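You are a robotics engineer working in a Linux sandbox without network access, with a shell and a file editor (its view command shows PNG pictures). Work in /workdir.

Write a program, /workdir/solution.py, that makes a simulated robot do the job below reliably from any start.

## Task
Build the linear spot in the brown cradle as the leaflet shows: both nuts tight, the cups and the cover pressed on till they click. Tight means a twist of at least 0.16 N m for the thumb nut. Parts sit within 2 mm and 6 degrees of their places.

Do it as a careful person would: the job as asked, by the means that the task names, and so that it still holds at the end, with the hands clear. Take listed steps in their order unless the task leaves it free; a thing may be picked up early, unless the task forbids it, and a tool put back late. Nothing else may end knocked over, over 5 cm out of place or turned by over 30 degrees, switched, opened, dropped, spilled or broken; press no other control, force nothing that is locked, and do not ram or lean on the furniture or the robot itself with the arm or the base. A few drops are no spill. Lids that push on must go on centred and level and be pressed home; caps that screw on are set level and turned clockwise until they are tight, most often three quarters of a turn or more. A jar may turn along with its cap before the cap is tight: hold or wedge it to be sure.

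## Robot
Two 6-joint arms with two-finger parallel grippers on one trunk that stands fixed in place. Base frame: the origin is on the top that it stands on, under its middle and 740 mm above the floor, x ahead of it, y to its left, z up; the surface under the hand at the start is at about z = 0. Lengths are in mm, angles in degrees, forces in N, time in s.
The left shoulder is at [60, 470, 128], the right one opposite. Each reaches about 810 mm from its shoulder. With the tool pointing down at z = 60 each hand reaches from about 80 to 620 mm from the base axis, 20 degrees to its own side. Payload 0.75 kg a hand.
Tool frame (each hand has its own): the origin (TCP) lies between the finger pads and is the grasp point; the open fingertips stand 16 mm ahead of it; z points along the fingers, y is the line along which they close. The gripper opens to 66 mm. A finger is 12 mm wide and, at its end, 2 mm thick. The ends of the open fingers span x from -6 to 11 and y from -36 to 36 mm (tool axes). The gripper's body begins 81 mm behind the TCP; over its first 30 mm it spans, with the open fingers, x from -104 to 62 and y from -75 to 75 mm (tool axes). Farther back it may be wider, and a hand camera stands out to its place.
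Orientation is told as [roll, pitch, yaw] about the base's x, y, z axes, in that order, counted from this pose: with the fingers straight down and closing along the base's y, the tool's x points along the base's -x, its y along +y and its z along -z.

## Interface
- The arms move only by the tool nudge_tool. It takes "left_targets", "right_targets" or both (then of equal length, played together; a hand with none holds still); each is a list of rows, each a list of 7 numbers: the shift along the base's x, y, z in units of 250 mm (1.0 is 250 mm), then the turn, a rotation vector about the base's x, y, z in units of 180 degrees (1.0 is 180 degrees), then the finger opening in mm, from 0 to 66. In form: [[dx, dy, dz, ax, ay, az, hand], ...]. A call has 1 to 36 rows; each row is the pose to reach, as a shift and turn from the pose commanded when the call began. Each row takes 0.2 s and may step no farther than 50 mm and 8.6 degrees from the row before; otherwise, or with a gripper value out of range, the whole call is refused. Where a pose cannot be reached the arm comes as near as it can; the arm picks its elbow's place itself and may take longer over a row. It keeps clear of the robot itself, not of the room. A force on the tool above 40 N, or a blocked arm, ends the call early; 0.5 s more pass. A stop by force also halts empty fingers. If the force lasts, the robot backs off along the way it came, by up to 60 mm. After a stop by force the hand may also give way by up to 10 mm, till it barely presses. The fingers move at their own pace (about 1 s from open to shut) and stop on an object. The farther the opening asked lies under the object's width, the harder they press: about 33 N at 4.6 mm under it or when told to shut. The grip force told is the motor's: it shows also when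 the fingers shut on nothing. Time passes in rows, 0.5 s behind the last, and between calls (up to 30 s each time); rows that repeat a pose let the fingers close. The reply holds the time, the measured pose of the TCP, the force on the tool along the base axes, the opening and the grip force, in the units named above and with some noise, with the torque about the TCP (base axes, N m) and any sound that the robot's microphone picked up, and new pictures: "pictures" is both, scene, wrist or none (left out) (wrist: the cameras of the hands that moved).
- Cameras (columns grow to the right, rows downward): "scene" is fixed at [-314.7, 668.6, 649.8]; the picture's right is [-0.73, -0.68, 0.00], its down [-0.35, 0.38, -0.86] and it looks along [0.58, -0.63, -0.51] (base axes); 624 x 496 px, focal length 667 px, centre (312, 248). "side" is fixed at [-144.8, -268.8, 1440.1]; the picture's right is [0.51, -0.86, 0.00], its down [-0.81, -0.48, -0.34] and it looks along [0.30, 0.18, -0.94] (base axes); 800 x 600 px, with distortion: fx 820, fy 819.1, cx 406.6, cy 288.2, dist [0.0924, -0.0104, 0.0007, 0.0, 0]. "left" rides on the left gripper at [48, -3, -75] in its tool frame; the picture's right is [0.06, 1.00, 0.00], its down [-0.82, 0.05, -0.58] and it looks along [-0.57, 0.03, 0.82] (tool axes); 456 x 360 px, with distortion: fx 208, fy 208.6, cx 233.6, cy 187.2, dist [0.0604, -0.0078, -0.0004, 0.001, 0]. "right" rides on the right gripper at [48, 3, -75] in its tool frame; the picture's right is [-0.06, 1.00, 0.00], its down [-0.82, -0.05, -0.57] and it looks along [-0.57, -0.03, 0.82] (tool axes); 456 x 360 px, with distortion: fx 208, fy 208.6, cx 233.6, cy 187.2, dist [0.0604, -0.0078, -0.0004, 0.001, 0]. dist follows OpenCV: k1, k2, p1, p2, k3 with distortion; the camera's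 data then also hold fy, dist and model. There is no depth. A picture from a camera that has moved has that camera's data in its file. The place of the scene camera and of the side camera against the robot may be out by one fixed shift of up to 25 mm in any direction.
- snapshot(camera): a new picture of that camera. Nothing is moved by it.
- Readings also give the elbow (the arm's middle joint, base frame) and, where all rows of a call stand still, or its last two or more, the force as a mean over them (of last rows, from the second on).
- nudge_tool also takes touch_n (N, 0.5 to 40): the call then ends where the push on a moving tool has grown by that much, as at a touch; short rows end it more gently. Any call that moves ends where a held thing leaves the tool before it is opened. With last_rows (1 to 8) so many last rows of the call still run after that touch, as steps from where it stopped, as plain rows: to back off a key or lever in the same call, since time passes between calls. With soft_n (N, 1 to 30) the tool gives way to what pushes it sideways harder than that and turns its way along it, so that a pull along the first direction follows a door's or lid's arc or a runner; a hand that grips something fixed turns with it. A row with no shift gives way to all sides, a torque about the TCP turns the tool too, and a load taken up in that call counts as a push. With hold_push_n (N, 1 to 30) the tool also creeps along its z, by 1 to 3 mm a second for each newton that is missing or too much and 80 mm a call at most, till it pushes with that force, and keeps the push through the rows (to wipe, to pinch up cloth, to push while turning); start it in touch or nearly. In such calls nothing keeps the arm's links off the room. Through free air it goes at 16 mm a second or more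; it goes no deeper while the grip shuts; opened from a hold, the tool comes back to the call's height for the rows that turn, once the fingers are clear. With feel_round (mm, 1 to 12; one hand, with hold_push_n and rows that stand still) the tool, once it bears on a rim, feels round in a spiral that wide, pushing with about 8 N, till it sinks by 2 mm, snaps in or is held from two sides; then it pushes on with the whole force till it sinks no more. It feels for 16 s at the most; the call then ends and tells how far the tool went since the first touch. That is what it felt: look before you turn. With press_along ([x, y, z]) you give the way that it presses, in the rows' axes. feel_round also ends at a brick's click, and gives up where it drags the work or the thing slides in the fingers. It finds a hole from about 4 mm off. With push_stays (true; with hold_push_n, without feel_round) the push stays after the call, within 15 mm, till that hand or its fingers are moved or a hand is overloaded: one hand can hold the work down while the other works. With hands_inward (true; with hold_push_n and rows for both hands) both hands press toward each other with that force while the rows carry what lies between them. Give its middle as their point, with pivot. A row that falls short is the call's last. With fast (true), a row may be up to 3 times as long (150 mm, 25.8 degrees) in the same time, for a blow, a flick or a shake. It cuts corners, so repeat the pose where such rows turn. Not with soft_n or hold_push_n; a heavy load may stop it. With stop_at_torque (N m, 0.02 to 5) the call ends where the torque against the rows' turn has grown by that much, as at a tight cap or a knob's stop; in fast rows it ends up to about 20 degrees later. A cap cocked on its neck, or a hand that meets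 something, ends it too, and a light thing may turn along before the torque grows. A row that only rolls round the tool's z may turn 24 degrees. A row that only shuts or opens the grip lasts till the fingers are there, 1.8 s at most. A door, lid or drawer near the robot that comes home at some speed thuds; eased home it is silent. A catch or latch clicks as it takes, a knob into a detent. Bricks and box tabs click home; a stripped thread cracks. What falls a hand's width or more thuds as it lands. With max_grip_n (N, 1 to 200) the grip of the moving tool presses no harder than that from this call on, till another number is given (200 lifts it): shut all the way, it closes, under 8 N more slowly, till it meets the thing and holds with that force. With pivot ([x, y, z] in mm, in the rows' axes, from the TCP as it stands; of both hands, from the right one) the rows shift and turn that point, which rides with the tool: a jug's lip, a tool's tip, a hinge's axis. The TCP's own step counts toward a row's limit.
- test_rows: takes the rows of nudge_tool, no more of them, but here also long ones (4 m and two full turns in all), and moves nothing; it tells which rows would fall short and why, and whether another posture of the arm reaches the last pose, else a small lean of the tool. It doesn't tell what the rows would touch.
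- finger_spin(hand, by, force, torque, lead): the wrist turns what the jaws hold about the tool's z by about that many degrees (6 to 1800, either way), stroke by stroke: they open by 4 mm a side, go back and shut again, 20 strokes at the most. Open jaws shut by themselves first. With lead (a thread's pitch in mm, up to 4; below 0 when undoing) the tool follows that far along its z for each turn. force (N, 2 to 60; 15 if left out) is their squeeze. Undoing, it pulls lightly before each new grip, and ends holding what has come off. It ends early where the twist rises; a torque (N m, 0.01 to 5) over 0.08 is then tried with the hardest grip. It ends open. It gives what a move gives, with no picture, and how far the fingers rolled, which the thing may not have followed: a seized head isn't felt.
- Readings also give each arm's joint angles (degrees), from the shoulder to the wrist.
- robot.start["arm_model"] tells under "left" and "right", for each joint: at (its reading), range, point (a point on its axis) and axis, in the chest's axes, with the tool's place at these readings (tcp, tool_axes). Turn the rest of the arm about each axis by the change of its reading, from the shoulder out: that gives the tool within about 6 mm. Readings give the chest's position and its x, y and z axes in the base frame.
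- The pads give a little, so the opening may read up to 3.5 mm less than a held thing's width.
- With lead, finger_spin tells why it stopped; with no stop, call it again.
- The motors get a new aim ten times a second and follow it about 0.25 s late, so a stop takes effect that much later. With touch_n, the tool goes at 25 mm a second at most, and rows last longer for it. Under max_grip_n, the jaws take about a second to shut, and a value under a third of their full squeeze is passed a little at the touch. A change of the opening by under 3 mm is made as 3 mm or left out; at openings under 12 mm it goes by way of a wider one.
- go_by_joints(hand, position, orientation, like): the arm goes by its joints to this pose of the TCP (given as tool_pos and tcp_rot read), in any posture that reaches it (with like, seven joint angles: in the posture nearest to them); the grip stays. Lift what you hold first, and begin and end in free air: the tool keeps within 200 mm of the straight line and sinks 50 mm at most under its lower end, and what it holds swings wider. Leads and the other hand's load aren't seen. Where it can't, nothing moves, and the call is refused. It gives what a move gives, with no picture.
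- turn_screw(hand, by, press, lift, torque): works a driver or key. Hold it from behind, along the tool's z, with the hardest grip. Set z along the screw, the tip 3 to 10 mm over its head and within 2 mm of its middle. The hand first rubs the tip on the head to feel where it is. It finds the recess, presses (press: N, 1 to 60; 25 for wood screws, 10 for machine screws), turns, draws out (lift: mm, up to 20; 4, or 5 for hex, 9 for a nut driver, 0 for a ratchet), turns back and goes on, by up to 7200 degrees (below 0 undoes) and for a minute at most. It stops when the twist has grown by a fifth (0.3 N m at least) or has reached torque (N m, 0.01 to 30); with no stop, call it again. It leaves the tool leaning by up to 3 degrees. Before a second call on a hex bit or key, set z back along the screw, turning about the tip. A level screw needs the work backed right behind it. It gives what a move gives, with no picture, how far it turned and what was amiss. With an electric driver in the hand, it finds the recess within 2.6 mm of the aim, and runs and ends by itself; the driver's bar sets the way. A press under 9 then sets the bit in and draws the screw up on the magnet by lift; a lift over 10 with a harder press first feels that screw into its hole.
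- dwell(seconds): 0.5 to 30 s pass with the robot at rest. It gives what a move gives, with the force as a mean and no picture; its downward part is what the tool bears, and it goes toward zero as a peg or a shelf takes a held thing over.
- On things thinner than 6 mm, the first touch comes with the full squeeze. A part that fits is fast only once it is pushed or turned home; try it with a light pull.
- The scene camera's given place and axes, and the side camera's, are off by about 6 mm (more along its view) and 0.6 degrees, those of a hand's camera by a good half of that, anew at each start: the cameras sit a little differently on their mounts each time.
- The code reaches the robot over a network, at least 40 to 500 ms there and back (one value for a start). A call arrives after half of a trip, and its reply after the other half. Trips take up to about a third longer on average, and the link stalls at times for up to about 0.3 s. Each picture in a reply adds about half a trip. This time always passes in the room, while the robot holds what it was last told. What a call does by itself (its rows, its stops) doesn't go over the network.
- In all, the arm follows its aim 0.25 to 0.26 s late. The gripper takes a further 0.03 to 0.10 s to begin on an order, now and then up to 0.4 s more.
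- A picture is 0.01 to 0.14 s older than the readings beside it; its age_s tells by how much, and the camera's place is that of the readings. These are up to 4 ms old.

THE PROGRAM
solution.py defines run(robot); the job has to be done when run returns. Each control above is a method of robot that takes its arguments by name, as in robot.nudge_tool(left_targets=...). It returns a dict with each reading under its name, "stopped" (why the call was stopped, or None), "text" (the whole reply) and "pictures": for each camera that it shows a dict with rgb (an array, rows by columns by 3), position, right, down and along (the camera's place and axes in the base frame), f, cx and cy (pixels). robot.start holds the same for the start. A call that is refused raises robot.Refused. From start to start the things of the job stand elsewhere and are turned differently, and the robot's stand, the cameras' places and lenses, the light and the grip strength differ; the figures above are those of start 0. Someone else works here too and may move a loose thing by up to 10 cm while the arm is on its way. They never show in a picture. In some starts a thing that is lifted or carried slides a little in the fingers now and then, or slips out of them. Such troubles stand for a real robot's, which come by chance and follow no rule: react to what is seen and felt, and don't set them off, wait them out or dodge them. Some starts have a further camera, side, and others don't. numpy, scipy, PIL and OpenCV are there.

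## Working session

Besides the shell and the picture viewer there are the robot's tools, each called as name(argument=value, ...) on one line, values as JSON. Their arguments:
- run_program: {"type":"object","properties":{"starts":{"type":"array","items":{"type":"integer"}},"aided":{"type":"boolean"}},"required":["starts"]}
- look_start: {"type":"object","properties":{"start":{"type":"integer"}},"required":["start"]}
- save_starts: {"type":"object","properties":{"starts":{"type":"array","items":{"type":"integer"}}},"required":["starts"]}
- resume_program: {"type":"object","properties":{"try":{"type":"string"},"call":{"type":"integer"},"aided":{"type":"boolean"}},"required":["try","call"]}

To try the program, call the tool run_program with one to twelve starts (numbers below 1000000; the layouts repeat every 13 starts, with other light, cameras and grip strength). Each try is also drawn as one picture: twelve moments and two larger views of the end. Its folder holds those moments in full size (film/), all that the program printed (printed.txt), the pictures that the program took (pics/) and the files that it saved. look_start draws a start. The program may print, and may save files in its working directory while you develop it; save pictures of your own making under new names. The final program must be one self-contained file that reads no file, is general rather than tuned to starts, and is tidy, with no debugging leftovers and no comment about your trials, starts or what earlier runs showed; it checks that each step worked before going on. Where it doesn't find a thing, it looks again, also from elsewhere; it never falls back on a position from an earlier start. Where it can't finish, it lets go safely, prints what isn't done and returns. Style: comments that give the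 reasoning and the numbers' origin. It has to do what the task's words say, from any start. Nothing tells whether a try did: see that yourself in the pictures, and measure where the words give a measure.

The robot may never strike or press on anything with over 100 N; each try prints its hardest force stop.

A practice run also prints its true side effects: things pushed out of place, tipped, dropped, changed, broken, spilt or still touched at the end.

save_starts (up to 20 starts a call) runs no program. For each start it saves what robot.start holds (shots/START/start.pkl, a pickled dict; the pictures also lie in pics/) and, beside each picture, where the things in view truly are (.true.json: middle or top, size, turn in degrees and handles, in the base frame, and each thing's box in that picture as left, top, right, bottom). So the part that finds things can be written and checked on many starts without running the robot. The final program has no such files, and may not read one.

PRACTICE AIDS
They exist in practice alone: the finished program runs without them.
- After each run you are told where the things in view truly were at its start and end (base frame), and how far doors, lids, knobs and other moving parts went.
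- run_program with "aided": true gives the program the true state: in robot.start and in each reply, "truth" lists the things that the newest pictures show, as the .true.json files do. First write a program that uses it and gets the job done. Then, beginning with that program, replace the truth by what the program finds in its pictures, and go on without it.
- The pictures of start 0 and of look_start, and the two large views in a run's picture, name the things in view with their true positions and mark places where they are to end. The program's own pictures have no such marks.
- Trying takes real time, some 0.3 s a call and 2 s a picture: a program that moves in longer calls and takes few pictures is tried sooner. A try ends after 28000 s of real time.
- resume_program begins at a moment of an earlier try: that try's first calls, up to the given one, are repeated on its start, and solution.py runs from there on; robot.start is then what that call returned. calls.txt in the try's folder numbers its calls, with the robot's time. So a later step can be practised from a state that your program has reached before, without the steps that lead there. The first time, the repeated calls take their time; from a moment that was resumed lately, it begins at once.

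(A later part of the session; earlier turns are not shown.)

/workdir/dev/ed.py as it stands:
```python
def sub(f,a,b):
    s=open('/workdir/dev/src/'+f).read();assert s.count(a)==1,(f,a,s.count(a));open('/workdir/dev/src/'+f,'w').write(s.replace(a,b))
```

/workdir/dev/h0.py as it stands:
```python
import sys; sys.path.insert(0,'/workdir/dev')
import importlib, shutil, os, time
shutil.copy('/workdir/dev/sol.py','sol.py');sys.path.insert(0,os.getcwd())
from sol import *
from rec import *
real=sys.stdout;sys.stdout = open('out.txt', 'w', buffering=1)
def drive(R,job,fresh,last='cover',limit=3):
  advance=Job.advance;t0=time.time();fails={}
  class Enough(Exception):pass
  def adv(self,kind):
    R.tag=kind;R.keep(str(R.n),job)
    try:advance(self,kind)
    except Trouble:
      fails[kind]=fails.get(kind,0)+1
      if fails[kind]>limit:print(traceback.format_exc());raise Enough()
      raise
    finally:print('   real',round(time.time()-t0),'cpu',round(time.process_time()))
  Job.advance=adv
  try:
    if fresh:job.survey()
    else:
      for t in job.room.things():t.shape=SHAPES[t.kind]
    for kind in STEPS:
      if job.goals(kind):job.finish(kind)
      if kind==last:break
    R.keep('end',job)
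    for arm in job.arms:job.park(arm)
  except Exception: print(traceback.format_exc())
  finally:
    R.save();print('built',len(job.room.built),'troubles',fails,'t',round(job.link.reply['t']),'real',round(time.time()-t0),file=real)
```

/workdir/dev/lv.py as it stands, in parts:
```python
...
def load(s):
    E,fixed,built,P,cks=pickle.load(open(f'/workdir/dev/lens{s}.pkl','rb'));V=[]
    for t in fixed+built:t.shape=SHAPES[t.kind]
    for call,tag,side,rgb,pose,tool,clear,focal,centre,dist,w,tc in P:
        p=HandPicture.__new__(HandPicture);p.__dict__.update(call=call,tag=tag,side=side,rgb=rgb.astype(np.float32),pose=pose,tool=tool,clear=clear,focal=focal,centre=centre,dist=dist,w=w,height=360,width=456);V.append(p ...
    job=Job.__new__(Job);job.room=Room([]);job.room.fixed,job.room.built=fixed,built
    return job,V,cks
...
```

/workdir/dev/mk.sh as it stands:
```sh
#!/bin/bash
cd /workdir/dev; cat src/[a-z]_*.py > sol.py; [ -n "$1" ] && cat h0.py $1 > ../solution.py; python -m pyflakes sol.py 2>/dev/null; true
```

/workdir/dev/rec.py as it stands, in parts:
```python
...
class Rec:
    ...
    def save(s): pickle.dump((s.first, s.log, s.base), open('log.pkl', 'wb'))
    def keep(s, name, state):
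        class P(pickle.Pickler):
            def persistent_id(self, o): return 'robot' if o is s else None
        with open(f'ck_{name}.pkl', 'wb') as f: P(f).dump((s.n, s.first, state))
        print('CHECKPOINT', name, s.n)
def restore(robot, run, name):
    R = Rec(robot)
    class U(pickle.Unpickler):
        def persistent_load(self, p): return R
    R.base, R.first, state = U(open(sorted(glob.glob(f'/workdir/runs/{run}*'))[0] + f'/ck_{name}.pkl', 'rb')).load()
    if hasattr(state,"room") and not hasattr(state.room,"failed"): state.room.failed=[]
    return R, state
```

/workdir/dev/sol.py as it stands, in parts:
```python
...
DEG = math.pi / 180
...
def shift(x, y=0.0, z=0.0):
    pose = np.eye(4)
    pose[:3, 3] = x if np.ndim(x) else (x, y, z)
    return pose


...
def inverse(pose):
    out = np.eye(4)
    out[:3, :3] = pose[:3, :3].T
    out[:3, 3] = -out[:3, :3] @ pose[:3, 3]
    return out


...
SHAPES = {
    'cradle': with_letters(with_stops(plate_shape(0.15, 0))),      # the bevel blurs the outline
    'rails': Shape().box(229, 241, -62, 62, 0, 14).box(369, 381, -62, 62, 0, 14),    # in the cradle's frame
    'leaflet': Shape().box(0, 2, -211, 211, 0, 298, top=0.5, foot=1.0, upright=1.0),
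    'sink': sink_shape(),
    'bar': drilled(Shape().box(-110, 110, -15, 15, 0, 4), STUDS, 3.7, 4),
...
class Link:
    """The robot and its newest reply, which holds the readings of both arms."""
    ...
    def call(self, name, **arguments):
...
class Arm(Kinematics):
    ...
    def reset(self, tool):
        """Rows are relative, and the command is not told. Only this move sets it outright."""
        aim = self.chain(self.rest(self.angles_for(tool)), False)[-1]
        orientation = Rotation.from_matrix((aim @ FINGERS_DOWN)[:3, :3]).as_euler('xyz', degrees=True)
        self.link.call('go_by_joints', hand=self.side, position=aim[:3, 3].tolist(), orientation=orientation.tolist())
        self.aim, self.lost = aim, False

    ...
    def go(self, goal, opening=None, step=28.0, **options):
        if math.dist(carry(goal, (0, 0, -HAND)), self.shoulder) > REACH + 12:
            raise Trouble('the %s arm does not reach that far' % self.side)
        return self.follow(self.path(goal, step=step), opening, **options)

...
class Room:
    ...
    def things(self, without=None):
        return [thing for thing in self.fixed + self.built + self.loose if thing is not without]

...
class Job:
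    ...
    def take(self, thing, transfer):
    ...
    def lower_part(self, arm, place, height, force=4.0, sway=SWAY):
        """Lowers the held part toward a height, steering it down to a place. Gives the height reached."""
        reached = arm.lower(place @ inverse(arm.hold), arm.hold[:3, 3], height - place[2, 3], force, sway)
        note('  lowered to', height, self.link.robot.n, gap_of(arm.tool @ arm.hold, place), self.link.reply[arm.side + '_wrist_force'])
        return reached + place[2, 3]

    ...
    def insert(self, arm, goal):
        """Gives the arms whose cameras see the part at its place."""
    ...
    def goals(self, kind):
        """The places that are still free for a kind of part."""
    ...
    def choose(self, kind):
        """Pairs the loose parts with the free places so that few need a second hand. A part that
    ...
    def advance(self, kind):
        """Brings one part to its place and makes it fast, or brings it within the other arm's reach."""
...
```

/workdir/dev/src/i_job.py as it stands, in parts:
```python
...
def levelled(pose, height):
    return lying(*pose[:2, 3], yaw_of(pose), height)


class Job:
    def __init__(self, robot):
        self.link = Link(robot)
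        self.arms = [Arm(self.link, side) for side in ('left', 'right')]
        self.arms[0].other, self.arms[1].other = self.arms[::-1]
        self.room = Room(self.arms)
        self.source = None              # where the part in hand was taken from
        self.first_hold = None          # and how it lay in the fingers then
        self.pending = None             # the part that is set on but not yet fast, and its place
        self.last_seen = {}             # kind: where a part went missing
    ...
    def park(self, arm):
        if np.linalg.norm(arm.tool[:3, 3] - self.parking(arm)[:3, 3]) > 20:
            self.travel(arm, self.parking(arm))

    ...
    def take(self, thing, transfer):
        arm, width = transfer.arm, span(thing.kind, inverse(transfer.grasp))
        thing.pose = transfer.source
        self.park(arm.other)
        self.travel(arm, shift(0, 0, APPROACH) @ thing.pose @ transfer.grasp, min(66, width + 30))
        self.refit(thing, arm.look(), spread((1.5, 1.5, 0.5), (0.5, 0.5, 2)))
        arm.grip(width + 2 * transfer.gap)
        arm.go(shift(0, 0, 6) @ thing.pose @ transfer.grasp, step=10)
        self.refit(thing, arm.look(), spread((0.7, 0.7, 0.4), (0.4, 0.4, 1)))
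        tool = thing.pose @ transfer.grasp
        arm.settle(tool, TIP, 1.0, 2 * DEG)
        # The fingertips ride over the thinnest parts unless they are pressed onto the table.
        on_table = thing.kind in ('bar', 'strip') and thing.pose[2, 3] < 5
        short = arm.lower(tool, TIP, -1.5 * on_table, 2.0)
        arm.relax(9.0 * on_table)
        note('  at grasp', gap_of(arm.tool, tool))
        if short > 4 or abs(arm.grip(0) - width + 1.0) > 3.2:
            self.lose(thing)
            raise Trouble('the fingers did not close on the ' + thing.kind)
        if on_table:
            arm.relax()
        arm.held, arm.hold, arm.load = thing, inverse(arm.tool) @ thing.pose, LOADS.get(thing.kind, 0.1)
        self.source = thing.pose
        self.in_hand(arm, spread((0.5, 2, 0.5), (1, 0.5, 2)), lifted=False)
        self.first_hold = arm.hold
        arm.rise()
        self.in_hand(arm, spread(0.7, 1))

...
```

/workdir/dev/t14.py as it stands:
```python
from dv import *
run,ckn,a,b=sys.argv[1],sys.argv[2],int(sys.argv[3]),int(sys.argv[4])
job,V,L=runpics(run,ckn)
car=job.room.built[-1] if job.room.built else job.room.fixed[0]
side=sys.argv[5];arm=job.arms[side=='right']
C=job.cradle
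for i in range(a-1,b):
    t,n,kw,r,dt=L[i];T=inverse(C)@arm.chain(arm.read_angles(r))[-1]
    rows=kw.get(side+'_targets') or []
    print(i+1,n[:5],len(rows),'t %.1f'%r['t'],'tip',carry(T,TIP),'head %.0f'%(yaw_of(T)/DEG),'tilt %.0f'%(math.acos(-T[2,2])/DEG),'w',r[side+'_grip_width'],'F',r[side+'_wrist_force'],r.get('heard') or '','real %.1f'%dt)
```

```bash
cd /workdir/dev; cp old/src_ctx10a/h_plan.py src/h_plan.py; cat > /tmp/e.py <<'E'
from ed import sub
sub('i_job.py','''        thing.pose = transfer.source
        self.park(arm.other)
''','''        thing.pose = at_rest(transfer.source)
        self.park(arm.other)
''')
sub('i_job.py','''class Job:
''','''def at_rest(pose):
    """A shadow can make a flat part seem 3 degrees askew, which would keep one finger off the table.
    What seems nearly level is level; a part that lies half on the rails slopes by 3.5 degrees or more."""
    if abs(pose[2, 0]) > 1.5 * DEG or pose[2, 2] < math.cos(5 * DEG):
        return pose
    return levelled(pose, pose[2, 3] * (pose[2, 3] > 3))


class Job:
''')
E
PYTHONPATH=. python /tmp/e.py; ./mk.sh; sed -n '/^CUP 7/,$p' ../runs/046_start60/out.txt | grep -v aligned | cut -c1-160 | head -70; python t14.py 046_start60 789 820 850 right
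```

```text
CUP 728 1844 left True 0.1 [308.23 151.87  -0.03] [381.19 109.21  53.6 ] tilt 5 9.0
  refit cup [ 0.12 -0.11 -0.06 -0.17  0.1  -0.01] 0.9 60
  refit cup [ 0.02 -0.08  0.01 -0.09  0.11 -0.  ] 0.9 60
  at grasp [ 0.21 -0.82 -0.43 -0.29  0.19 -0.02]
  in hand [ 0.02 -0.89  0.19  0.61 -0.07 -0.  ] 0.95 38 26.7
  in hand [ 0.02  0.1   0.05 -0.42  0.29 -0.  ] 0.92 37 26.7
  in hand [ 0.04 -0.23  0.57 -0.63 -1.03  0.01] 0.96 38 26.7
  measured [-0.2   0.03  0.02 -0.01  0.09  0.  ] 0.97 off [-1.01 -0.61  5.32  0.35 -0.    0.5 ]
  settled 748 [0.68 0.45 0.05]
  measured [-0.04 -0.19  0.04  0.03 -0.04  0.  ] 0.96 off [ 1.04 -0.27  6.96  0.43 -0.48 -0.02]
  settled 752 [-0.11 -0.22  0.11]
  lowered to 62.8 757 [-0.02  0.16 -0.11 -0.09  0.27  0.09] [-0.3, -0.7, -0.5]
  seat cup 762 [-0.31 -0.39  2.03  0.18 -0.3  -0.  ] 0.9 60
  touch left 6.412050121986027 [-0.19  0.11  6.45  0.73  0.74  0.1 ] 10.9 2.995390695546366
  pushed 12 [ 0.01 -0.16 -0.69] 10.6 [-0.1, -0.9, 7.7]
  pushed 15 [-0.08 -0.02 -1.03] 10.6 [-0.6, -1.6, 9.7]
  pushed 18 [ 0.   -0.08 -1.39] 10.6 [0.9, -2.6, 12.7]
  pushed 21 [-0.14 -0.11 -1.8 ] 10.6 [-0.2, -1.3, 17.4]
  # 784 {'heard': 'snap'}
  pushed 24 [ 0.16 -0.25 -2.59] 10.2 [1.7, -3.1, 19.8]
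  seat cup 789 [-0.68 -0.31  1.05  0.21  0.07  0.  ] 0.95 60
  sink at [  -0.53    0.09 -179.99]
   real 2160 cpu 70
CHECKPOINT 789 789
CUP 789 1986 right True 1.4 [ 122.79 -291.01    0.02] [382.23 -18.76  53.6 ] tilt 13 9.0
  refit cup [ 0.52  0.09 -0.06  0.15  0.07  0.  ] 0.95 60
  refit cup [-0.03 -0.28 -0.08  0.08  0.02 -0.  ] 0.96 61
  at grasp [-0.   -0.5   0.35 -0.68 -0.3   0.28]
  in hand [ 0.07 -0.35 -0.02  0.3   0.25  0.  ] 0.98 43 27.1
  in hand [-0.06 -0.02  0.16  0.03 -0.33 -0.  ] 0.92 42 27.1
  in hand [-0.26  0.01  0.5  -0.2  -0.43 -0.  ] 0.98 42 27.1
  measured [-1.13 -0.19  0.14  0.07 -0.06  0.  ] 0.96 off [-2.46 -1.03  6.12 -0.05  0.19 -0.1 ]
  settled 813 [ 0.47  0.17 -0.  ]
  measured [-0.06 -0.17 -0.04 -0.01  0.05  0.  ] 0.99 off [ 0.31  0.05  6.31 -0.15  0.03 -0.04]
  settled 814 [ 0.32  0.27 -0.  ]
  lowered to 62.8 817 [ 0.43 -0.07  0.9  -0.1   0.49  0.04] [-0.1, -0.4, -0.2]
  seat cup 822 [-0.31  0.45  1.84 -0.06 -0.27  0.02] 0.92 59
  touch right 7.798018573292495 [-0.8  -0.55  7.89 -0.15  1.24 -0.06] 9.9 3.0048386178855684
  pushed 12 [-0.01 -0.02  0.03] 9.9 [3.1, 3.2, 12.5]
  pushed 15 [ 0.1   0.03 -0.06] 9.9 [2.1, 2.6, 13.8]
  pushed 18 [ 0.07  0.08 -0.26] 9.9 [2.0, 2.3, 17.5]
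  pushed 21 [-0.11 -0.33 -0.29] 9.9 [-2.0, -2.3, 17.0]
  # 844 {'heard': 'snap'}
  pushed 24 [ 0.07 -0.28 -1.22] 9.9 [0.0, -1.1, 20.1]
  seat cup 849 [-0.44 -0.04  1.02 -0.09 -0.07 -0.  ] 0.87 59
  sink at [  -0.1    -0.25 -179.87]
   real 2309 cpu 72
CHECKPOINT 849 849
CUP 849 2130 right True 1.4 [ 319.13 -293.2     0.22] [382.31  13.81  53.6 ] tilt 21 9.0
  refit cup [ 0.19  0.08  0.3  -0.04 -0.1   0.02] 0.97 60
  refit cup [ 0.03 -0.08  0.05 -0.   -0.16  0.  ] 0.98 60
  at grasp [ 0.07 -1.25 -0.69  0.96  0.8  -0.01]
  in hand [ 0.75 -1.59  0.78  0.05 -0.04 -0.  ] 0.99 39 26.1
  in hand [ 0.09 -0.01 -0.03 -0.01 -0.13 -0.  ] 1.0 39 26.1
  in hand [ 0.08  0.06 -0.09  0.09 -0.15  0.  ] 0.99 39 26.1
  measured [-0.08  0.11 -0.17  0.08 -0.18  0.  ] 0.97 off [ 1.24 -0.9   6.63 -0.11 -0.33  0.12]
  settled 867 [-0.76 -0.43 -0.15]
  measured [-0.07  0.   -0.06  0.01 -0.03  0.  ] 0.97 off [ 1.26 -0.87  6.67 -0.1  -0.37  0.13]
  settled 870 [ 0.    0.06 -0.05]
  lowered to 62.8 877 [ 0.68 -0.05  5.63  0.17  0.33 -0.07] [3.3, 1.8, 4.2]
  lowered to 62.8 886 [-1.98  0.53 -0.24  0.74  1.21 -0.1 ] [2.8, 3.1, 5.0]
  seat cup 891 [-2.94 -0.91  2.23 -0.95 -0.37  0.01] 0.86 54
  seat cup 893 [ 0.05  0.79 -1.02 -0.41  1.26 -0.02] 0.46 41
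  seat cup 896 [-1.28 -0.27 -0.64  0.62  2.04  0.02] 0.41 47
   real 2512 cpu 74
TROUBLE 896 the cup is not seated
CHECKPOINT 896 896
CUP 896 2254 left True 0.8 [382.47  10.73  55.83] [381.84  45.8   53.6 ] tilt 13 9.0
  refit cup [ 3.74 -1.89 -0.03  0.1  -0.02 -0.  ] 0.51 47
  refit cup [-0.03  0.99  0.03 -0.07  0.03 -0.  ] 0.39 48
820 nudge 7 t 2061.9 tip [-62.79  -1.14  98.74] head 150 tilt 12 w 35.0 F [-0.9, -1.8, -1.5]  real 1.0
821 nudge 1 t 2063.2 tip [-62.74  -0.88  99.51] head 150 tilt 12 w 66.0 F [-2.5, -4.3, -1.7]  real 0.5
822 nudge 1 t 2064.1 tip [-62.57  -0.93  99.74] head 150 tilt 12 w 66.0 F [-2.2, -3.1, -1.7]  real 0.8
823 nudge 6 t 2066.2 tip [-63.27   0.39 105.01] head 150 tilt 3 w 66.0 F [-0.5, 0.4, -1.2]  real 1.1
824 nudge 1 t 2067.1 tip [-63.19   0.4  105.01] head 150 tilt 3 w 66.0 F [-0.5, -1.3, 0.0]  real 0.8
825 nudge 7 t 2069.4 tip [-63.39   0.37  84.61] head 150 tilt 3 w 10.6 F [-3.7, -4.5, -0.6]  real 1.1
826 nudge 13 t 2072.8 tip [-61.61  -1.18  84.48] head 150 tilt 4 w 10.6 F [1.3, 2.0, 1.1]  real 1.6
827 nudge 13 t 2076.2 tip [-61.88  -0.01  84.43] head 150 tilt 3 w 10.6 F [1.2, 1.9, 0.1]  real 1.7
828 nudge 13 t 2079.5 tip [-63.18   0.06  81.9 ] head 150 tilt 3 w 10.6 F [0.7, 1.4, -0.8]  real 1.6
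829 nudge 13 t 2082.8 tip [-62.77  -0.67  83.73] head 150 tilt 3 w 10.6 F [1.1, 1.7, 0.7]  real 1.6
830 nudge 13 t 2086.1 tip [-62.72  -0.49  75.87] head 150 tilt 3 w 10.6 F [0.3, 2.8, 0.9]  real 1.6
831 nudge 13 t 2089.4 tip [-63.31   0.48  69.59] head 150 tilt 2 w 10.6 F [0.8, 1.5, 1.6]  real 5.7
832 nudge 13 t 2092.7 tip [-63.62   0.14  69.05] head 150 tilt 2 w 10.6 F [1.2, -0.2, 2.1]  real 7.4
833 nudge 13 t 2096.0 tip [-63.28  -0.38  67.87] head 150 tilt 2 w 10.2 F [1.0, 0.0, 3.1]  real 7.2
834 nudge 13 t 2099.3 tip [-63.23  -0.22  67.65] head 150 tilt 2 w 10.2 F [0.2, -1.4, 5.0]  real 7.6
835 nudge 13 t 2102.7 tip [-62.9   -0.42  67.55] head 150 tilt 2 w 10.2 F [1.1, 1.1, 6.4]  real 7.4
836 nudge 13 t 2105.9 tip [-62.85  -0.16  67.32] head 150 tilt 1 w 10.2 F [-2.7, -4.1, 4.4]  real 7.4
837 nudge 13 t 2109.2 tip [-62.8   -0.52  67.05] head 150 tilt 2 w 10.2 F [-0.8, -1.2, 8.4]  real 6.8
838 nudge 13 t 2112.8 tip [-62.46  -0.76  66.87] head 150 tilt 2 w 10.2 F [2.5, 2.5, 12.3]  real 6.6
839 nudge 3 t 2114.1 tip [-62.69  -0.65  66.84] head 150 tilt 2 w 9.9 F [4.3, 7.3, 4.5]  real 2.4
840 nudge 8 t 2116.4 tip [-62.71  -0.64  66.88] head 150 tilt 2 w 9.9 F [3.1, 3.2, 12.5]  real 4.1
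841 nudge 3 t 2117.7 tip [-62.66  -0.75  66.78] head 150 tilt 2 w 9.9 F [2.1, 2.6, 13.8]  real 2.4
842 nudge 3 t 2118.9 tip [-62.6   -0.72  66.59] head 150 tilt 2 w 9.9 F [2.0, 2.3, 17.5]  real 2.4
843 nudge 3 t 2120.2 tip [-63.02  -0.54  66.55] head 150 tilt 2 w 9.9 F [-2.0, -2.3, 17.0]  real 2.9
844 nudge 3 t 2121.6 tip [-62.97  -0.72  65.62] head 150 tilt 2 w 9.9 F [0.0, -1.1, 20.1] snap real 2.7
845 nudge 6 t 2123.5 tip [-62.77  -0.8   65.58] head 150 tilt 2 w 9.9 F [-0.7, -1.1, -2.8]  real 3.5
846 nudge 1 t 2124.9 tip [-62.83  -0.85  65.64] head 150 tilt 2 w 10.2 F [-1.2, -1.9, -4.1]  real 2.4
847 nudge 7 t 2127.0 tip [-63.51  -1.73  94.5 ] head 150 tilt 1 w 6.9 F [-1.1, -1.6, -1.4]  real 2.3
848 nudge 1 t 2129.6 tip [-65.29  -0.5   95.25] head 150 tilt 1 w 66.0 F [-1.6, -1.6, -0.4]  real 0.9
849 nudge 1 t 2130.4 tip [-65.17  -0.52  95.24] head 150 tilt 1 w 66.0 F [-0.9, -2.1, 0.3]  real 0.7
850 nudge 20 t 2135.9 tip [-338.53   65.65   36.76] head 87 tilt 21 w 58.1 F [1.5, 2.0, -0.8]  real 2.1
```

```bash
cd /workdir/dev; cat y4.py y5.py | head -60; cat > y2.py <<'E'
import pickle
def run(robot):
  L=pickle.load(open('/workdir/runs/046_start60/log.pkl','rb'))[1]
  def show(n,r):
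    print(n,round(r['t'],1),r.get('heard') or '',[(t['name'][-4:],t['centre']) for t in r.get('truth',[]) if t['centre'][2]>44 or 'lens' in t['name']])
  show(830,robot.start)
  for i in range(830,849):
    t,n,kw,r,dt=L[i];show(i+1,getattr(robot,n)(**kw))
E
./mk.sh y2.py
```

```text
def run(robot):
  R,job=restore(robot,'040_start28','200')
  for t in job.room.things():t.shape=SHAPES[t.kind]
  arm=job.arms[0];thing=[t for t in job.room.loose if t.kind=='strip'][0]
  try:
    for tilt,push,roll in((5,4,0),(5,9,0),(13,9,0),(21,9,0),(21,9,1.5),(21,9,-1.5),(29,9,0),(21,14,0),(5,9,1.5),(5,9,-1.5)):
      def tool():
        P=levelled(thing.pose,0.0)
        if P[1,0]>0:P=P@turn('z',math.pi)
        return P@shift(-30,0,.07*abs(tilt-5))@hand_pose((0,0,0),0,tilt*DEG,roll*DEG)@shift(-TIP)
      job.travel(arm,shift(0,0,30)@tool(),60)
      p=arm.look();fit=best_fit([(p,p.pose)],thing.shape,[thing.pose@shift(0,y) for y in(0,-13,13,-7,7,-17,17)],spread((2,2,.5),(.5,.5,3)),good=.9);thing.pose=fit.pose
      print('strip',fit.pose[:3,3],round(fit.score,2),round(yaw_of(fit.pose)/DEG,1))
      arm.grip(38);arm.go(shift(0,0,6)@tool(),step=10);arm.settle(tool(),TIP,1.0,2*DEG)
      arm.lower(tool(),TIP,-1.5,2.0);arm.relax(push);g0=gap_of(arm.tool,tool());z0=carry(arm.tool,TIP)[2]
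      w=arm.grip(0);print('TRY',R.n,tilt,push,roll,'width',w,'gap',g0,'z',round(z0,2),round(carry(arm.tool,TIP)[2],2),gap_of(arm.tool,tool())[:3],R.log[-1][3]['left_wrist_force'])
      arm.relax()
      if w>20:
        arm.rise(12);print('   lifted',arm.width);arm.look();arm.lower(tool(),TIP,-1,2.0,0);arm.relax()
        arm.grip(38)
      arm.rise()
  except Exception:print(traceback.format_exc())
  R.save()
import sol
def run(robot):
  R,job=restore(robot,'040_start31','739')
  STEPS['cup']=STEPS['cup']._replace(let_go=62.8)
  look=Arm.look
  def lk(arm):
    p=look(arm);T=R.log[-1][3].get('truth') or []
    T=T['things'] if isinstance(T,dict) else T
    print('    truth',R.n,' '.join('%s(%d %d %d y%d)'%(t['name'][-4:],*t['centre'],t['yaw']) for t in sorted(T,key=lambda t:(t['name'],t['centre'][1])) if t['centre'][2]>30 and t['name'] in('cell lens','glare cup')))
    return p
  Arm.look=lk
  def thread(self,arm,goal,lookers):
    gate=levelled(goal,62.6);self.line_up(arm,gate,lookers);self.lower_part(arm,gate,62.8,2.0);return True
  Job.thread=thread
  drive(R,job,False,'cup')
```

resume_program(try="046_start60", call=830, aided=true)

```text
start 60: the program ran to its end; ended at 2130 s after 19 calls; force stops 0; side effects: none; picture: runs/048_start60/film.png
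truly, at the start (base frame, mm): heat sink middle [38.0, 233.0, 27.0], turned -46.0 degrees; copper bar middle [251.0, 312.0, 2.0], turned -82.0 degrees; led strip middle [360.0, 333.0, 15.0], turned -108.0 degrees; lens carrier middle [493.0, 248.0, 4.0], turned -105.0 degrees; spring clip middle [491.0, -274.0, 8.0], turned 6.0 degrees; spring clip middle [283.0, -412.0, 8.0], turned -142.0 degrees; cell lens middle [462.0, 98.0, 8.0], turned -86.0 degrees; cell lens middle [273.0, -118.0, 8.0], turned -15.0 degrees; cell lens middle [449.0, -5.0, 8.0], turned -54.0 degrees; cell lens middle [160.0, -43.0, 8.0], turned -147.0 degrees; cell lens middle [388.0, -147.0, 8.0], turned -165.0 degrees; thumb nut middle [223.0, 38.0, 7.0], turned 66.0 degrees; thumb nut middle [297.0, -3.0, 7.0], turned -151.0 degrees; glare cup middle [308.0, 147.0, 10.0], turned 158.0 degrees; glare cup middle [466.0, -117.0, 10.0], turned 166.0 degrees; glare cup middle [117.0, -293.0, 10.0], turned -164.0 degrees
truly, at the end (base frame, mm): heat sink middle [380.0, 40.0, 37.0], turned -90.0 degrees; copper bar middle [379.0, 40.0, 42.0], turned -90.0 degrees; led strip middle [380.0, 40.0, 45.0], turned -90.0 degrees; lens carrier middle [380.0, 40.0, 50.0], turned -90.0 degrees; spring clip middle [491.0, -274.0, 8.0], turned 6.0 degrees; spring clip middle [283.0, -412.0, 8.0], turned -142.0 degrees; cell lens middle [380.0, 104.0, 55.0], turned 105.0 degrees; cell lens middle [380.0, 8.0, 55.0], turned 107.0 degrees; cell lens middle [381.0, 40.0, 55.0], turned -129.0 degrees; cell lens middle [380.0, 73.0, 55.0], turned 94.0 degrees; cell lens middle [380.0, -24.0, 55.0], turned -1.0 degrees; thumb nut middle [380.0, 138.0, 61.0], turned 147.0 degrees; thumb nut middle [379.0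, -58.0, 61.0], turned -99.0 degrees; glare cup middle [380.0, 104.0, 64.0], turned 72.0 degrees; glare cup middle [466.0, -117.0, 10.0], turned 166.0 degrees; glare cup middle [380.0, -24.0, 64.0], turned 43.0 degrees
```

```bash
cd /workdir; cut -c1-420 runs/048_start60/out.txt; ls runs/048_start60
```

```text
830 2086.1  [('trip', [380.0, 41.0, 45.0]), ('rier', [380.0, 40.0, 50.0]), ('lens', [380.0, 104.0, 55.0]), ('lens', [380.0, 8.0, 55.0]), ('lens', [381.0, 41.0, 55.0]), ('lens', [380.0, 73.0, 55.0]), ('lens', [380.0, -24.0, 55.0]), (' nut', [380.0, 138.0, 61.0]), (' nut', [379.0, -58.0, 61.0]), (' cup', [380.0, 104.0, 64.0]), (' cup', [380.0, -23.0, 65.0])]
831 2089.5  [('trip', [380.0, 41.0, 45.0]), ('rier', [380.0, 40.0, 50.0]), ('lens', [380.0, 104.0, 55.0]), ('lens', [380.0, 8.0, 55.0]), ('lens', [381.0, 41.0, 55.0]), ('lens', [380.0, 73.0, 55.0]), ('lens', [380.0, -24.0, 55.0]), (' nut', [380.0, 138.0, 61.0]), (' nut', [379.0, -58.0, 61.0]), (' cup', [380.0, 104.0, 64.0]), (' cup', [380.0, -24.0, 65.0])]
832 2092.8  [('trip', [380.0, 41.0, 45.0]), ('rier', [380.0, 40.0, 50.0]), ('lens', [380.0, 104.0, 55.0]), ('lens', [380.0, 8.0, 55.0]), ('lens', [381.0, 41.0, 55.0]), ('lens', [380.0, 73.0, 55.0]), ('lens', [380.0, -24.0, 55.0]), (' nut', [380.0, 138.0, 61.0]), (' nut', [379.0, -58.0, 61.0]), (' cup', [380.0, 104.0, 64.0]), (' cup', [380.0, -24.0, 65.0])]
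833 2096.2  [('trip', [380.0, 41.0, 45.0]), ('rier', [380.0, 40.0, 50.0]), ('lens', [380.0, 104.0, 55.0]), ('lens', [380.0, 8.0, 55.0]), ('lens', [381.0, 40.0, 55.0]), ('lens', [380.0, 73.0, 55.0]), ('lens', [380.0, -24.0, 55.0]), (' nut', [380.0, 138.0, 61.0]), (' nut', [379.0, -58.0, 61.0]), (' cup', [380.0, 104.0, 64.0]), (' cup', [380.0, -24.0, 65.0])]
834 2099.5  [('trip', [380.0, 40.0, 45.0]), ('rier', [380.0, 40.0, 50.0]), ('lens', [380.0, 104.0, 55.0]), ('lens', [380.0, 8.0, 55.0]), ('lens', [381.0, 40.0, 55.0]), ('lens', [380.0, 73.0, 55.0]), ('lens', [380.0, -24.0, 55.0]), (' nut', [380.0, 138.0, 61.0]), (' nut', [379.0, -58.0, 61.0]), (' cup', [380.0, 104.0, 64.0]), (' cup', [380.0, -24.0, 65.0])]
835 2102.8  [('trip', [380.0, 40.0, 45.0]), ('rier', [380.0, 40.0, 50.0]), ('lens', [380.0, 104.0, 55.0]), ('lens', [380.0, 8.0, 55.0]), ('lens', [381.0, 40.0, 55.0]), ('lens', [380.0, 73.0, 55.0]), ('lens', [380.0, -24.0, 55.0]), (' nut', [380.0, 138.0, 61.0]), (' nut', [379.0, -58.0, 61.0]), (' cup', [380.0, 104.0, 64.0]), (' cup', [380.0, -24.0, 65.0])]
836 2106.1  [('trip', [380.0, 40.0, 45.0]), ('rier', [380.0, 40.0, 50.0]), ('lens', [380.0, 104.0, 55.0]), ('lens', [380.0, 8.0, 55.0]), ('lens', [381.0, 40.0, 55.0]), ('lens', [380.0, 73.0, 55.0]), ('lens', [380.0, -24.0, 55.0]), (' nut', [380.0, 138.0, 61.0]), (' nut', [379.0, -58.0, 61.0]), (' cup', [380.0, 104.0, 64.0]), (' cup', [380.0, -24.0, 65.0])]
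837 2109.4  [('trip', [380.0, 40.0, 45.0]), ('rier', [380.0, 40.0, 50.0]), ('lens', [380.0, 104.0, 55.0]), ('lens', [380.0, 8.0, 55.0]), ('lens', [381.0, 40.0, 55.0]), ('lens', [380.0, 73.0, 55.0]), ('lens', [380.0, -24.0, 55.0]), (' nut', [380.0, 138.0, 61.0]), (' nut', [380.0, -58.0, 61.0]), (' cup', [380.0, 104.0, 64.0]), (' cup', [380.0, -23.0, 65.0])]
838 2112.7  [('trip', [380.0, 40.0, 45.0]), ('rier', [380.0, 40.0, 50.0]), ('lens', [380.0, 104.0, 55.0]), ('lens', [380.0, 8.0, 55.0]), ('lens', [381.0, 40.0, 55.0]), ('lens', [380.0, 73.0, 55.0]), ('lens', [380.0, -24.0, 55.0]), (' nut', [380.0, 138.0, 61.0]), (' nut', [380.0, -58.0, 61.0]), (' cup', [380.0, 104.0, 64.0]), (' cup', [380.0, -23.0, 65.0])]
839 2114.1  [('trip', [380.0, 40.0, 45.0]), ('rier', [380.0, 40.0, 50.0]), ('lens', [380.0, 104.0, 55.0]), ('lens', [380.0, 8.0, 55.0]), ('lens', [381.0, 40.0, 55.0]), ('lens', [380.0, 73.0, 55.0]), ('lens', [380.0, -24.0, 55.0]), (' nut', [380.0, 138.0, 61.0]), (' nut', [380.0, -58.0, 61.0]), (' cup', [380.0, 104.0, 64.0]), (' cup', [380.0, -23.0, 65.0])]
840 2116.3  [('trip', [380.0, 40.0, 45.0]), ('rier', [380.0, 40.0, 50.0]), ('lens', [380.0, 104.0, 55.0]), ('lens', [380.0, 8.0, 55.0]), ('lens', [381.0, 40.0, 55.0]), ('lens', [380.0, 73.0, 55.0]), ('lens', [380.0, -24.0, 55.0]), (' nut', [380.0, 138.0, 61.0]), (' nut', [380.0, -58.0, 61.0]), (' cup', [380.0, 104.0, 64.0]), (' cup', [380.0, -23.0, 65.0])]
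841 2117.7  [('trip', [380.0, 40.0, 45.0]), ('rier', [380.0, 40.0, 50.0]), ('lens', [380.0, 104.0, 55.0]), ('lens', [380.0, 8.0, 55.0]), ('lens', [381.0, 40.0, 55.0]), ('lens', [380.0, 73.0, 55.0]), ('lens', [380.0, -24.0, 55.0]), (' nut', [380.0, 138.0, 61.0]), (' nut', [380.0, -58.0, 61.0]), (' cup', [380.0, 104.0, 64.0]), (' cup', [380.0, -23.0, 65.0])]
842 2118.9  [('trip', [380.0, 40.0, 45.0]), ('rier', [380.0, 40.0, 50.0]), ('lens', [380.0, 104.0, 55.0]), ('lens', [380.0, 8.0, 55.0]), ('lens', [381.0, 40.0, 55.0]), ('lens', [380.0, 73.0, 55.0]), ('lens', [380.0, -24.0, 55.0]), (' nut', [380.0, 138.0, 61.0]), (' nut', [379.0, -58.0, 61.0]), (' cup', [380.0, 104.0, 64.0]), (' cup', [380.0, -23.0, 65.0])]
843 2120.2  [('trip', [380.0, 40.0, 45.0]), ('rier', [380.0, 40.0, 50.0]), ('lens', [380.0, 104.0, 55.0]), ('lens', [380.0, 8.0, 55.0]), ('lens', [381.0, 40.0, 55.0]), ('lens', [380.0, 73.0, 55.0]), ('lens', [380.0, -24.0, 55.0]), (' nut', [380.0, 138.0, 61.0]), (' nut', [380.0, -58.0, 61.0]), (' cup', [380.0, 104.0, 64.0]), (' cup', [380.0, -23.0, 65.0])]
844 2121.6 snap [('trip', [380.0, 40.0, 45.0]), ('rier', [380.0, 40.0, 50.0]), ('lens', [380.0, 104.0, 55.0]), ('lens', [380.0, 8.0, 55.0]), ('lens', [381.0, 40.0, 55.0]), ('lens', [380.0, 73.0, 55.0]), ('lens', [380.0, -24.0, 55.0]), (' nut', [380.0, 138.0, 61.0]), (' nut', [379.0, -58.0, 61.0]), (' cup', [380.0, 104.0, 64.0]), (' cup', [380.0, -23.0, 64.0])]
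845 2123.5  [('trip', [380.0, 40.0, 45.0]), ('rier', [380.0, 40.0, 50.0]), ('lens', [380.0, 104.0, 55.0]), ('lens', [380.0, 8.0, 55.0]), ('lens', [381.0, 40.0, 55.0]), ('lens', [380.0, 73.0, 55.0]), ('lens', [380.0, -24.0, 55.0]), (' nut', [380.0, 138.0, 61.0]), (' nut', [379.0, -58.0, 61.0]), (' cup', [380.0, 104.0, 64.0]), (' cup', [380.0, -24.0, 64.0])]
846 2124.9  [('trip', [380.0, 40.0, 45.0]), ('rier', [380.0, 40.0, 50.0]), ('lens', [380.0, 104.0, 55.0]), ('lens', [380.0, 8.0, 55.0]), ('lens', [381.0, 40.0, 55.0]), ('lens', [380.0, 73.0, 55.0]), ('lens', [380.0, -24.0, 55.0]), (' nut', [380.0, 138.0, 61.0]), (' nut', [379.0, -58.0, 61.0]), (' cup', [380.0, 104.0, 64.0]), (' cup', [380.0, -24.0, 64.0])]
847 2127.0  [('trip', [380.0, 40.0, 45.0]), ('rier', [380.0, 40.0, 50.0]), ('lens', [380.0, 104.0, 55.0]), ('lens', [380.0, 8.0, 55.0]), ('lens', [381.0, 40.0, 55.0]), ('lens', [380.0, 73.0, 55.0]), ('lens', [380.0, -24.0, 55.0]), (' nut', [380.0, 138.0, 61.0]), (' nut', [379.0, -58.0, 61.0]), (' cup', [380.0, 104.0, 64.0]), (' cup', [380.0, -24.0, 64.0])]
848 2128.7  [('trip', [380.0, 40.0, 45.0]), ('rier', [380.0, 40.0, 50.0]), ('lens', [380.0, 104.0, 55.0]), ('lens', [380.0, 8.0, 55.0]), ('lens', [381.0, 40.0, 55.0]), ('lens', [380.0, 73.0, 55.0]), ('lens', [380.0, -24.0, 55.0]), (' nut', [380.0, 138.0, 61.0]), (' nut', [379.0, -58.0, 61.0]), (' cup', [380.0, 104.0, 64.0]), (' cup', [380.0, -24.0, 64.0])]
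849 2129.6  [('trip', [380.0, 40.0, 45.0]), ('rier', [380.0, 40.0, 50.0]), ('lens', [380.0, 104.0, 55.0]), ('lens', [380.0, 8.0, 55.0]), ('lens', [381.0, 40.0, 55.0]), ('lens', [380.0, 73.0, 55.0]), ('lens', [380.0, -24.0, 55.0]), (' nut', [380.0, 138.0, 61.0]), (' nut', [379.0, -58.0, 61.0]), (' cup', [380.0, 104.0, 64.0]), (' cup', [380.0, -24.0, 64.0])]
__pycache__
calls.txt
film
film.png
out.txt
pics
printed.txt
sol.py
solution.py
```

```bash
cd /workdir/dev; cat > y2.py <<'E'
import pickle
def run(robot):
  L=pickle.load(open('/workdir/runs/046_start60/log.pkl','rb'))[1]
  last=[None]
  def show(n,r):
    s=[(t['name'][-4:],*map(int,t['centre']),int(t['yaw'])) for t in r.get('truth',[]) if t['centre'][2]>48 or 'lens' in t['name']]
    print(n,round(r['t'],1),r.get('heard') or '',r['right_wrist_force'],[a for a in s if last[0] is None or a not in last[0]]);last[0]=s
  show(830,robot.start)
  for i in range(830,838):
    t,n,kw,r,dt=L[i];show(i+1,getattr(robot,n)(**kw))
  rng=np.random.default_rng(0)
  for amp in (1.5,)*8+(3,)*8+(5,)*6:
    rows=[[*(np.array([math.sin(k*1.57+.8),math.cos(k*1.57+.8),0])*amp/250*(k<16)),0,0,0,11] for k in range(18)]
    try:show(amp,robot.nudge_tool(right_targets=rows,pictures='none'))
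    except robot.Refused as e:print(e)
E
./mk.sh y2.py
```

```text
(no output)
```

resume_program(try="046_start60", call=830, aided=true)

```text
start 60: the program ran to its end; ended at 2208 s after 30 calls; force stops 0; side effects: ls cup3 is still touched; picture: runs/049_start60/film.png
truly, at the start (base frame, mm): heat sink middle [38.0, 233.0, 27.0], turned -46.0 degrees; copper bar middle [251.0, 312.0, 2.0], turned -82.0 degrees; led strip middle [360.0, 333.0, 15.0], turned -108.0 degrees; lens carrier middle [493.0, 248.0, 4.0], turned -105.0 degrees; spring clip middle [491.0, -274.0, 8.0], turned 6.0 degrees; spring clip middle [283.0, -412.0, 8.0], turned -142.0 degrees; cell lens middle [462.0, 98.0, 8.0], turned -86.0 degrees; cell lens middle [273.0, -118.0, 8.0], turned -15.0 degrees; cell lens middle [449.0, -5.0, 8.0], turned -54.0 degrees; cell lens middle [160.0, -43.0, 8.0], turned -147.0 degrees; cell lens middle [388.0, -147.0, 8.0], turned -165.0 degrees; thumb nut middle [223.0, 38.0, 7.0], turned 66.0 degrees; thumb nut middle [297.0, -3.0, 7.0], turned -151.0 degrees; glare cup middle [308.0, 147.0, 10.0], turned 158.0 degrees; glare cup middle [466.0, -117.0, 10.0], turned 166.0 degrees; glare cup middle [117.0, -293.0, 10.0], turned -164.0 degrees
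truly, at the end (base frame, mm): heat sink middle [380.0, 40.0, 37.0], turned -90.0 degrees; copper bar middle [379.0, 41.0, 42.0], turned -90.0 degrees; led strip middle [380.0, 41.0, 45.0], turned -90.0 degrees; lens carrier middle [380.0, 41.0, 50.0], turned -90.0 degrees; spring clip middle [491.0, -274.0, 8.0], turned 6.0 degrees; spring clip middle [283.0, -412.0, 8.0], turned -142.0 degrees; cell lens middle [379.0, 73.0, 55.0], turned 94.0 degrees; cell lens middle [380.0, -23.0, 55.0], turned -1.0 degrees; thumb nut middle [380.0, 138.0, 61.0], turned 147.0 degrees; thumb nut middle [379.0, -58.0, 61.0], turned -99.0 degrees; glare cup middle [380.0, 105.0, 64.0], turned 72.0 degrees; glare cup middle [466.0, -117.0, 10.0], turned 166.0 degrees; glare cup middle [380.0, -24.0, 65.0], turned 43.0 degrees; glare cup middle [348.0, -375.0, 10.0], turned -158.0 degrees; glare cup middle [313.0, -298.0, 10.0], turned 64.0 degrees; spot cover middle [551.0, -394.0, 19.0], turned -149.0 degrees
```

```bash
cd /workdir; cut -c1-330 runs/049_start60/out.txt
```

```text
830 2086.1  [1.9, 2.7, 1.5] [('rier', 380, 40, 50, -90), ('lens', 380, 73, 55, 94), ('lens', 380, -24, 55, -1), (' nut', 380, 138, 61, 147), (' nut', 379, -58, 61, -99), (' cup', 380, 104, 64, 72), (' cup', 380, -23, 65, 55)]
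831 2089.5  [2.0, 2.3, 0.9] [(' nut', 380, -58, 61, -99), (' cup', 380, -24, 65, 44)]
832 2092.8  [-2.6, -4.1, 2.1] [(' nut', 379, -58, 61, -99), (' cup', 380, -24, 66, 45)]
833 2096.2  [0.4, -1.5, 2.8] [(' cup', 380, -24, 65, 44)]
834 2099.5  [-0.5, -2.0, 4.5] []
835 2102.8  [0.7, 0.2, 6.8] []
836 2106.1  [-2.5, -4.7, 4.8] []
837 2109.4  [1.0, 0.3, 8.9] [(' nut', 380, -58, 61, -99), (' cup', 380, -23, 65, 43)]
838 2112.7  [1.7, 1.9, 12.4] []
1.5 2117.0  [2.4, 2.6, 11.6] []
1.5 2121.3  [-1.9, -3.2, 7.3] []
1.5 2125.6  [-2.1, -3.4, 7.6] []
1.5 2129.9  [-1.7, -2.7, 7.4] [(' nut', 379, -58, 61, -99)]
1.5 2134.2  [1.3, 0.5, 9.0] []
1.5 2138.6  [-2.5, -4.4, 5.3] [(' cup', 380, -24, 65, 43)]
1.5 2142.9  [1.2, 0.6, 9.0] [(' nut', 380, -58, 61, -99), (' cup', 380, -23, 65, 43)]
1.5 2147.2  [-1.0, -1.9, 8.2] []
3 2151.5  [-1.5, -1.1, 7.4] [(' nut', 379, -58, 61, -99)]
3 2155.8  [-1.2, -1.7, 7.2] []
3 2160.2  [-1.9, -4.6, 7.0] []
3 2164.5  [-2.5, -4.0, 6.9] []
3 2168.8  [-1.3, -2.9, 7.0] [(' cup', 380, -24, 65, 43)]
3 2173.1  [-2.2, -3.6, 6.4] [(' cup', 380, -23, 65, 43)]
3 2177.4  [-2.2, -4.2, 7.5] []
3 2181.8  [-2.2, -3.6, 6.4] []
5 2186.1  [-2.7, -4.5, 5.7] [(' cup', 380, -24, 65, 43)]
5 2190.4  [-3.0, -4.2, 6.6] []
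5 2194.8  [-2.2, -2.6, 8.2] [('rier', 380, 41, 50, -90), (' cup', 380, 105, 64, 72), (' cup', 380, -23, 65, 43)]
5 2199.1  [-2.7, -4.1, 7.0] [('lens', 379, 73, 55, 94), (' cup', 380, -24, 65, 43)]
5 2203.4  [-3.1, -4.6, 7.2] [('lens', 380, 73, 55, 94), (' nut', 380, -58, 61, -99), (' cup', 380, -23, 65, 43)]
5 2207.7  [-2.7, -3.9, 7.2] [('lens', 379, 73, 55, 94), ('lens', 380, -23, 55, -1), (' nut', 379, -58, 61, -99), (' cup', 380, -24, 65, 43)]
```

```bash
cd /workdir/dev; cat > y2.py <<'E'
def run(robot):
  R,job=restore(robot,'046_start60','789');R.base=830
  for t in job.room.things():t.shape=SHAPES[t.kind]
  job.link.reply=robot.start
  last=[None];call=Link.call;verbose=[False]
  def monitored(self,name,**kw):
    r=call(self,name,**kw)
    s=[(t['name'][-4:],*map(int,t['centre']),int(t['yaw'])) for t in r.get('truth',[]) if t['centre'][2]>30 or 'lens' in t['name']]
    if verbose[0]:
      print('      T',R.n,r.get('heard') or '',[a for a in s if last[0] is None or a not in last[0]])
    last[0]=s
    return r
  Link.call=monitored
  try:
    job.link.call('nudge_tool',right_targets=[[0,0,k*.04,0,0,0,11] for k in range(1,6)],pictures='none')
    for arm in job.arms:arm.opening=66;arm.reset(arm.tool)
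    cup=min((t for t in job.room.loose if t.kind=='cup'),key=lambda t:math.dist(t.pose[:2,3],(122,-291)))
    cup.pose=min(job.goals('cup'),key=lambda g:g[1,3]);job.room.loose.remove(cup);job.room.built.append(cup)
    job.press=lambda thing,goal:job.pending[2]
    R.keep('a',job)
    job.advance('cup')
    R.keep('b',job)
    thing,tr,direct=job.choose('cup');arm=tr.arm;print('next',tr.goal[:3,3],arm.side,direct)
    job.take(thing,tr);job.insert(arm,tr.goal)
    R.keep('c',job)
    R.snapshot(camera='scene');verbose[0]=True;last[0]=None
    rng=np.random.default_rng(1)
    for k in range(8):
      off=rng.normal(0,.8,2)*(k>0);goal=shift(*off,0)@tr.goal;print('ROUND',k,off)
      job.lower_part(arm,goal,52.6,4.0)
      arm.go(shift(0,0,7)@tr.goal@inverse(arm.hold),step=4)
      if any(a[0]=='lens' and abs(a[3]-55)>2 for a in last[0]):break
    R.snapshot(camera='scene')
  except Exception: print(traceback.format_exc())
  finally:R.save()
E
./mk.sh y2.py
```

```text
(no output)
```

resume_program(try="046_start60", call=830, aided=true)

```text
start 60: the program ran to its end; ended at 2090 s after 3 calls; force stops 0; side effects: none; picture: runs/050_start60/film.png
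truly, at the start (base frame, mm): heat sink middle [38.0, 233.0, 27.0], turned -46.0 degrees; copper bar middle [251.0, 312.0, 2.0], turned -82.0 degrees; led strip middle [360.0, 333.0, 15.0], turned -108.0 degrees; lens carrier middle [493.0, 248.0, 4.0], turned -105.0 degrees; spring clip middle [491.0, -274.0, 8.0], turned 6.0 degrees; spring clip middle [283.0, -412.0, 8.0], turned -142.0 degrees; cell lens middle [462.0, 98.0, 8.0], turned -86.0 degrees; cell lens middle [273.0, -118.0, 8.0], turned -15.0 degrees; cell lens middle [449.0, -5.0, 8.0], turned -54.0 degrees; cell lens middle [160.0, -43.0, 8.0], turned -147.0 degrees; cell lens middle [388.0, -147.0, 8.0], turned -165.0 degrees; thumb nut middle [223.0, 38.0, 7.0], turned 66.0 degrees; thumb nut middle [297.0, -3.0, 7.0], turned -151.0 degrees; glare cup middle [308.0, 147.0, 10.0], turned 158.0 degrees; glare cup middle [466.0, -117.0, 10.0], turned 166.0 degrees; glare cup middle [117.0, -293.0, 10.0], turned -164.0 degrees
truly, at the end (base frame, mm): heat sink middle [380.0, 40.0, 37.0], turned -90.0 degrees; copper bar middle [379.0, 41.0, 42.0], turned -90.0 degrees; led strip middle [380.0, 41.0, 45.0], turned -90.0 degrees; lens carrier middle [380.0, 40.0, 50.0], turned -90.0 degrees; spring clip middle [491.0, -274.0, 8.0], turned 6.0 degrees; spring clip middle [283.0, -412.0, 8.0], turned -142.0 degrees; cell lens middle [380.0, 8.0, 55.0], turned 107.0 degrees; cell lens middle [380.0, 73.0, 55.0], turned 94.0 degrees; cell lens middle [380.0, -24.0, 55.0], turned -1.0 degrees; thumb nut middle [380.0, 138.0, 61.0], turned 147.0 degrees; thumb nut middle [379.0, -58.0, 61.0], turned -99.0 degrees; glare cup middle [380.0, 104.0, 64.0], turned 72.0 degrees; glare cup middle [466.0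, -117.0, 10.0], turned 166.0 degrees; glare cup middle [380.0, -23.0, 65.0], turned 55.0 degrees; glare cup middle [348.0, -375.0, 10.0], turned -158.0 degrees; glare cup middle [313.0, -298.0, 10.0], turned 64.0 degrees
```

```bash
cd /workdir; grep -v "aligned\|refit\|in hand\|\[\]$" runs/050_start60/out.txt | cut -c1-260
```

```text
Traceback (most recent call last):
  File "solution.py", line 50, in run
    R.keep('a',job)
    ~~~~~~^^^^^^^^^
  File "/workdir/dev/rec.py", line 27, in keep
    with open(f'ck_{name}.pkl', 'wb') as f: P(f).dump((s.n, s.first, state))
                                            ~~~~~~~~~^^^^^^^^^^^^^^^^^^^^^^^
AttributeError: Can't get local object 'run.<locals>.<lambda>'
```

```bash
cd /workdir/dev; sed -i 's/    job.press=lambda thing,goal:job.pending\[2\]/    Job.press=lambda self,thing,goal:self.pending[2]/' y2.py; ./mk.sh y2.py
```

```text
(no output)
```

resume_program(try="046_start60", call=830, aided=true)

```text
start 60: the program ran to its end; ended at 2419 s after 132 calls; force stops 0; side effects: ls cup2 is still touched; picture: runs/051_start60/film.png
truly, at the start (base frame, mm): heat sink middle [38.0, 233.0, 27.0], turned -46.0 degrees; copper bar middle [251.0, 312.0, 2.0], turned -82.0 degrees; led strip middle [360.0, 333.0, 15.0], turned -108.0 degrees; lens carrier middle [493.0, 248.0, 4.0], turned -105.0 degrees; spring clip middle [491.0, -274.0, 8.0], turned 6.0 degrees; spring clip middle [283.0, -412.0, 8.0], turned -142.0 degrees; cell lens middle [462.0, 98.0, 8.0], turned -86.0 degrees; cell lens middle [273.0, -118.0, 8.0], turned -15.0 degrees; cell lens middle [449.0, -5.0, 8.0], turned -54.0 degrees; cell lens middle [160.0, -43.0, 8.0], turned -147.0 degrees; cell lens middle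 [388.0, -147.0, 8.0], turned -165.0 degrees; thumb nut middle [223.0, 38.0, 7.0], turned 66.0 degrees; thumb nut middle [297.0, -3.0, 7.0], turned -151.0 degrees; glare cup middle [308.0, 147.0, 10.0], turned 158.0 degrees; glare cup middle [466.0, -117.0, 10.0], turned 166.0 degrees; glare cup middle [117.0, -293.0, 10.0], turned -164.0 degrees
truly, at the end (base frame, mm): heat sink middle [380.0, 40.0, 37.0], turned -90.0 degrees; copper bar middle [380.0, 40.0, 42.0], turned -90.0 degrees; led strip middle [380.0, 40.0, 45.0], turned -90.0 degrees; lens carrier middle [381.0, 40.0, 50.0], turned -90.0 degrees; spring clip middle [491.0, -274.0, 8.0], turned 6.0 degrees; spring clip middle [283.0, -412.0, 8.0], turned -142.0 degrees; cell lens middle [380.0, 8.0, 55.0], turned 85.0 degrees; cell lens middle [382.0, 73.0, 61.0], turned -134.0 degrees; cell lens middle [380.0, -24.0, 55.0], turned -12.0 degrees; thumb nut middle [380.0, 138.0, 61.0], turned 147.0 degrees; glare cup middle [380.0, 104.0, 64.0], turned 72.0 degrees; glare cup middle [380.0, 41.0, 69.0], turned -161.0 degrees; glare cup middle [380.0, -24.0, 65.0], turned 54.0 degrees; glare cup middle [348.0, -375.0, 10.0], turned -158.0 degrees; glare cup middle [380.0, 8.0, 65.0], turned 136.0 degrees; spot cover middle [551.0, -394.0, 19.0], turned -149.0 degrees
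```

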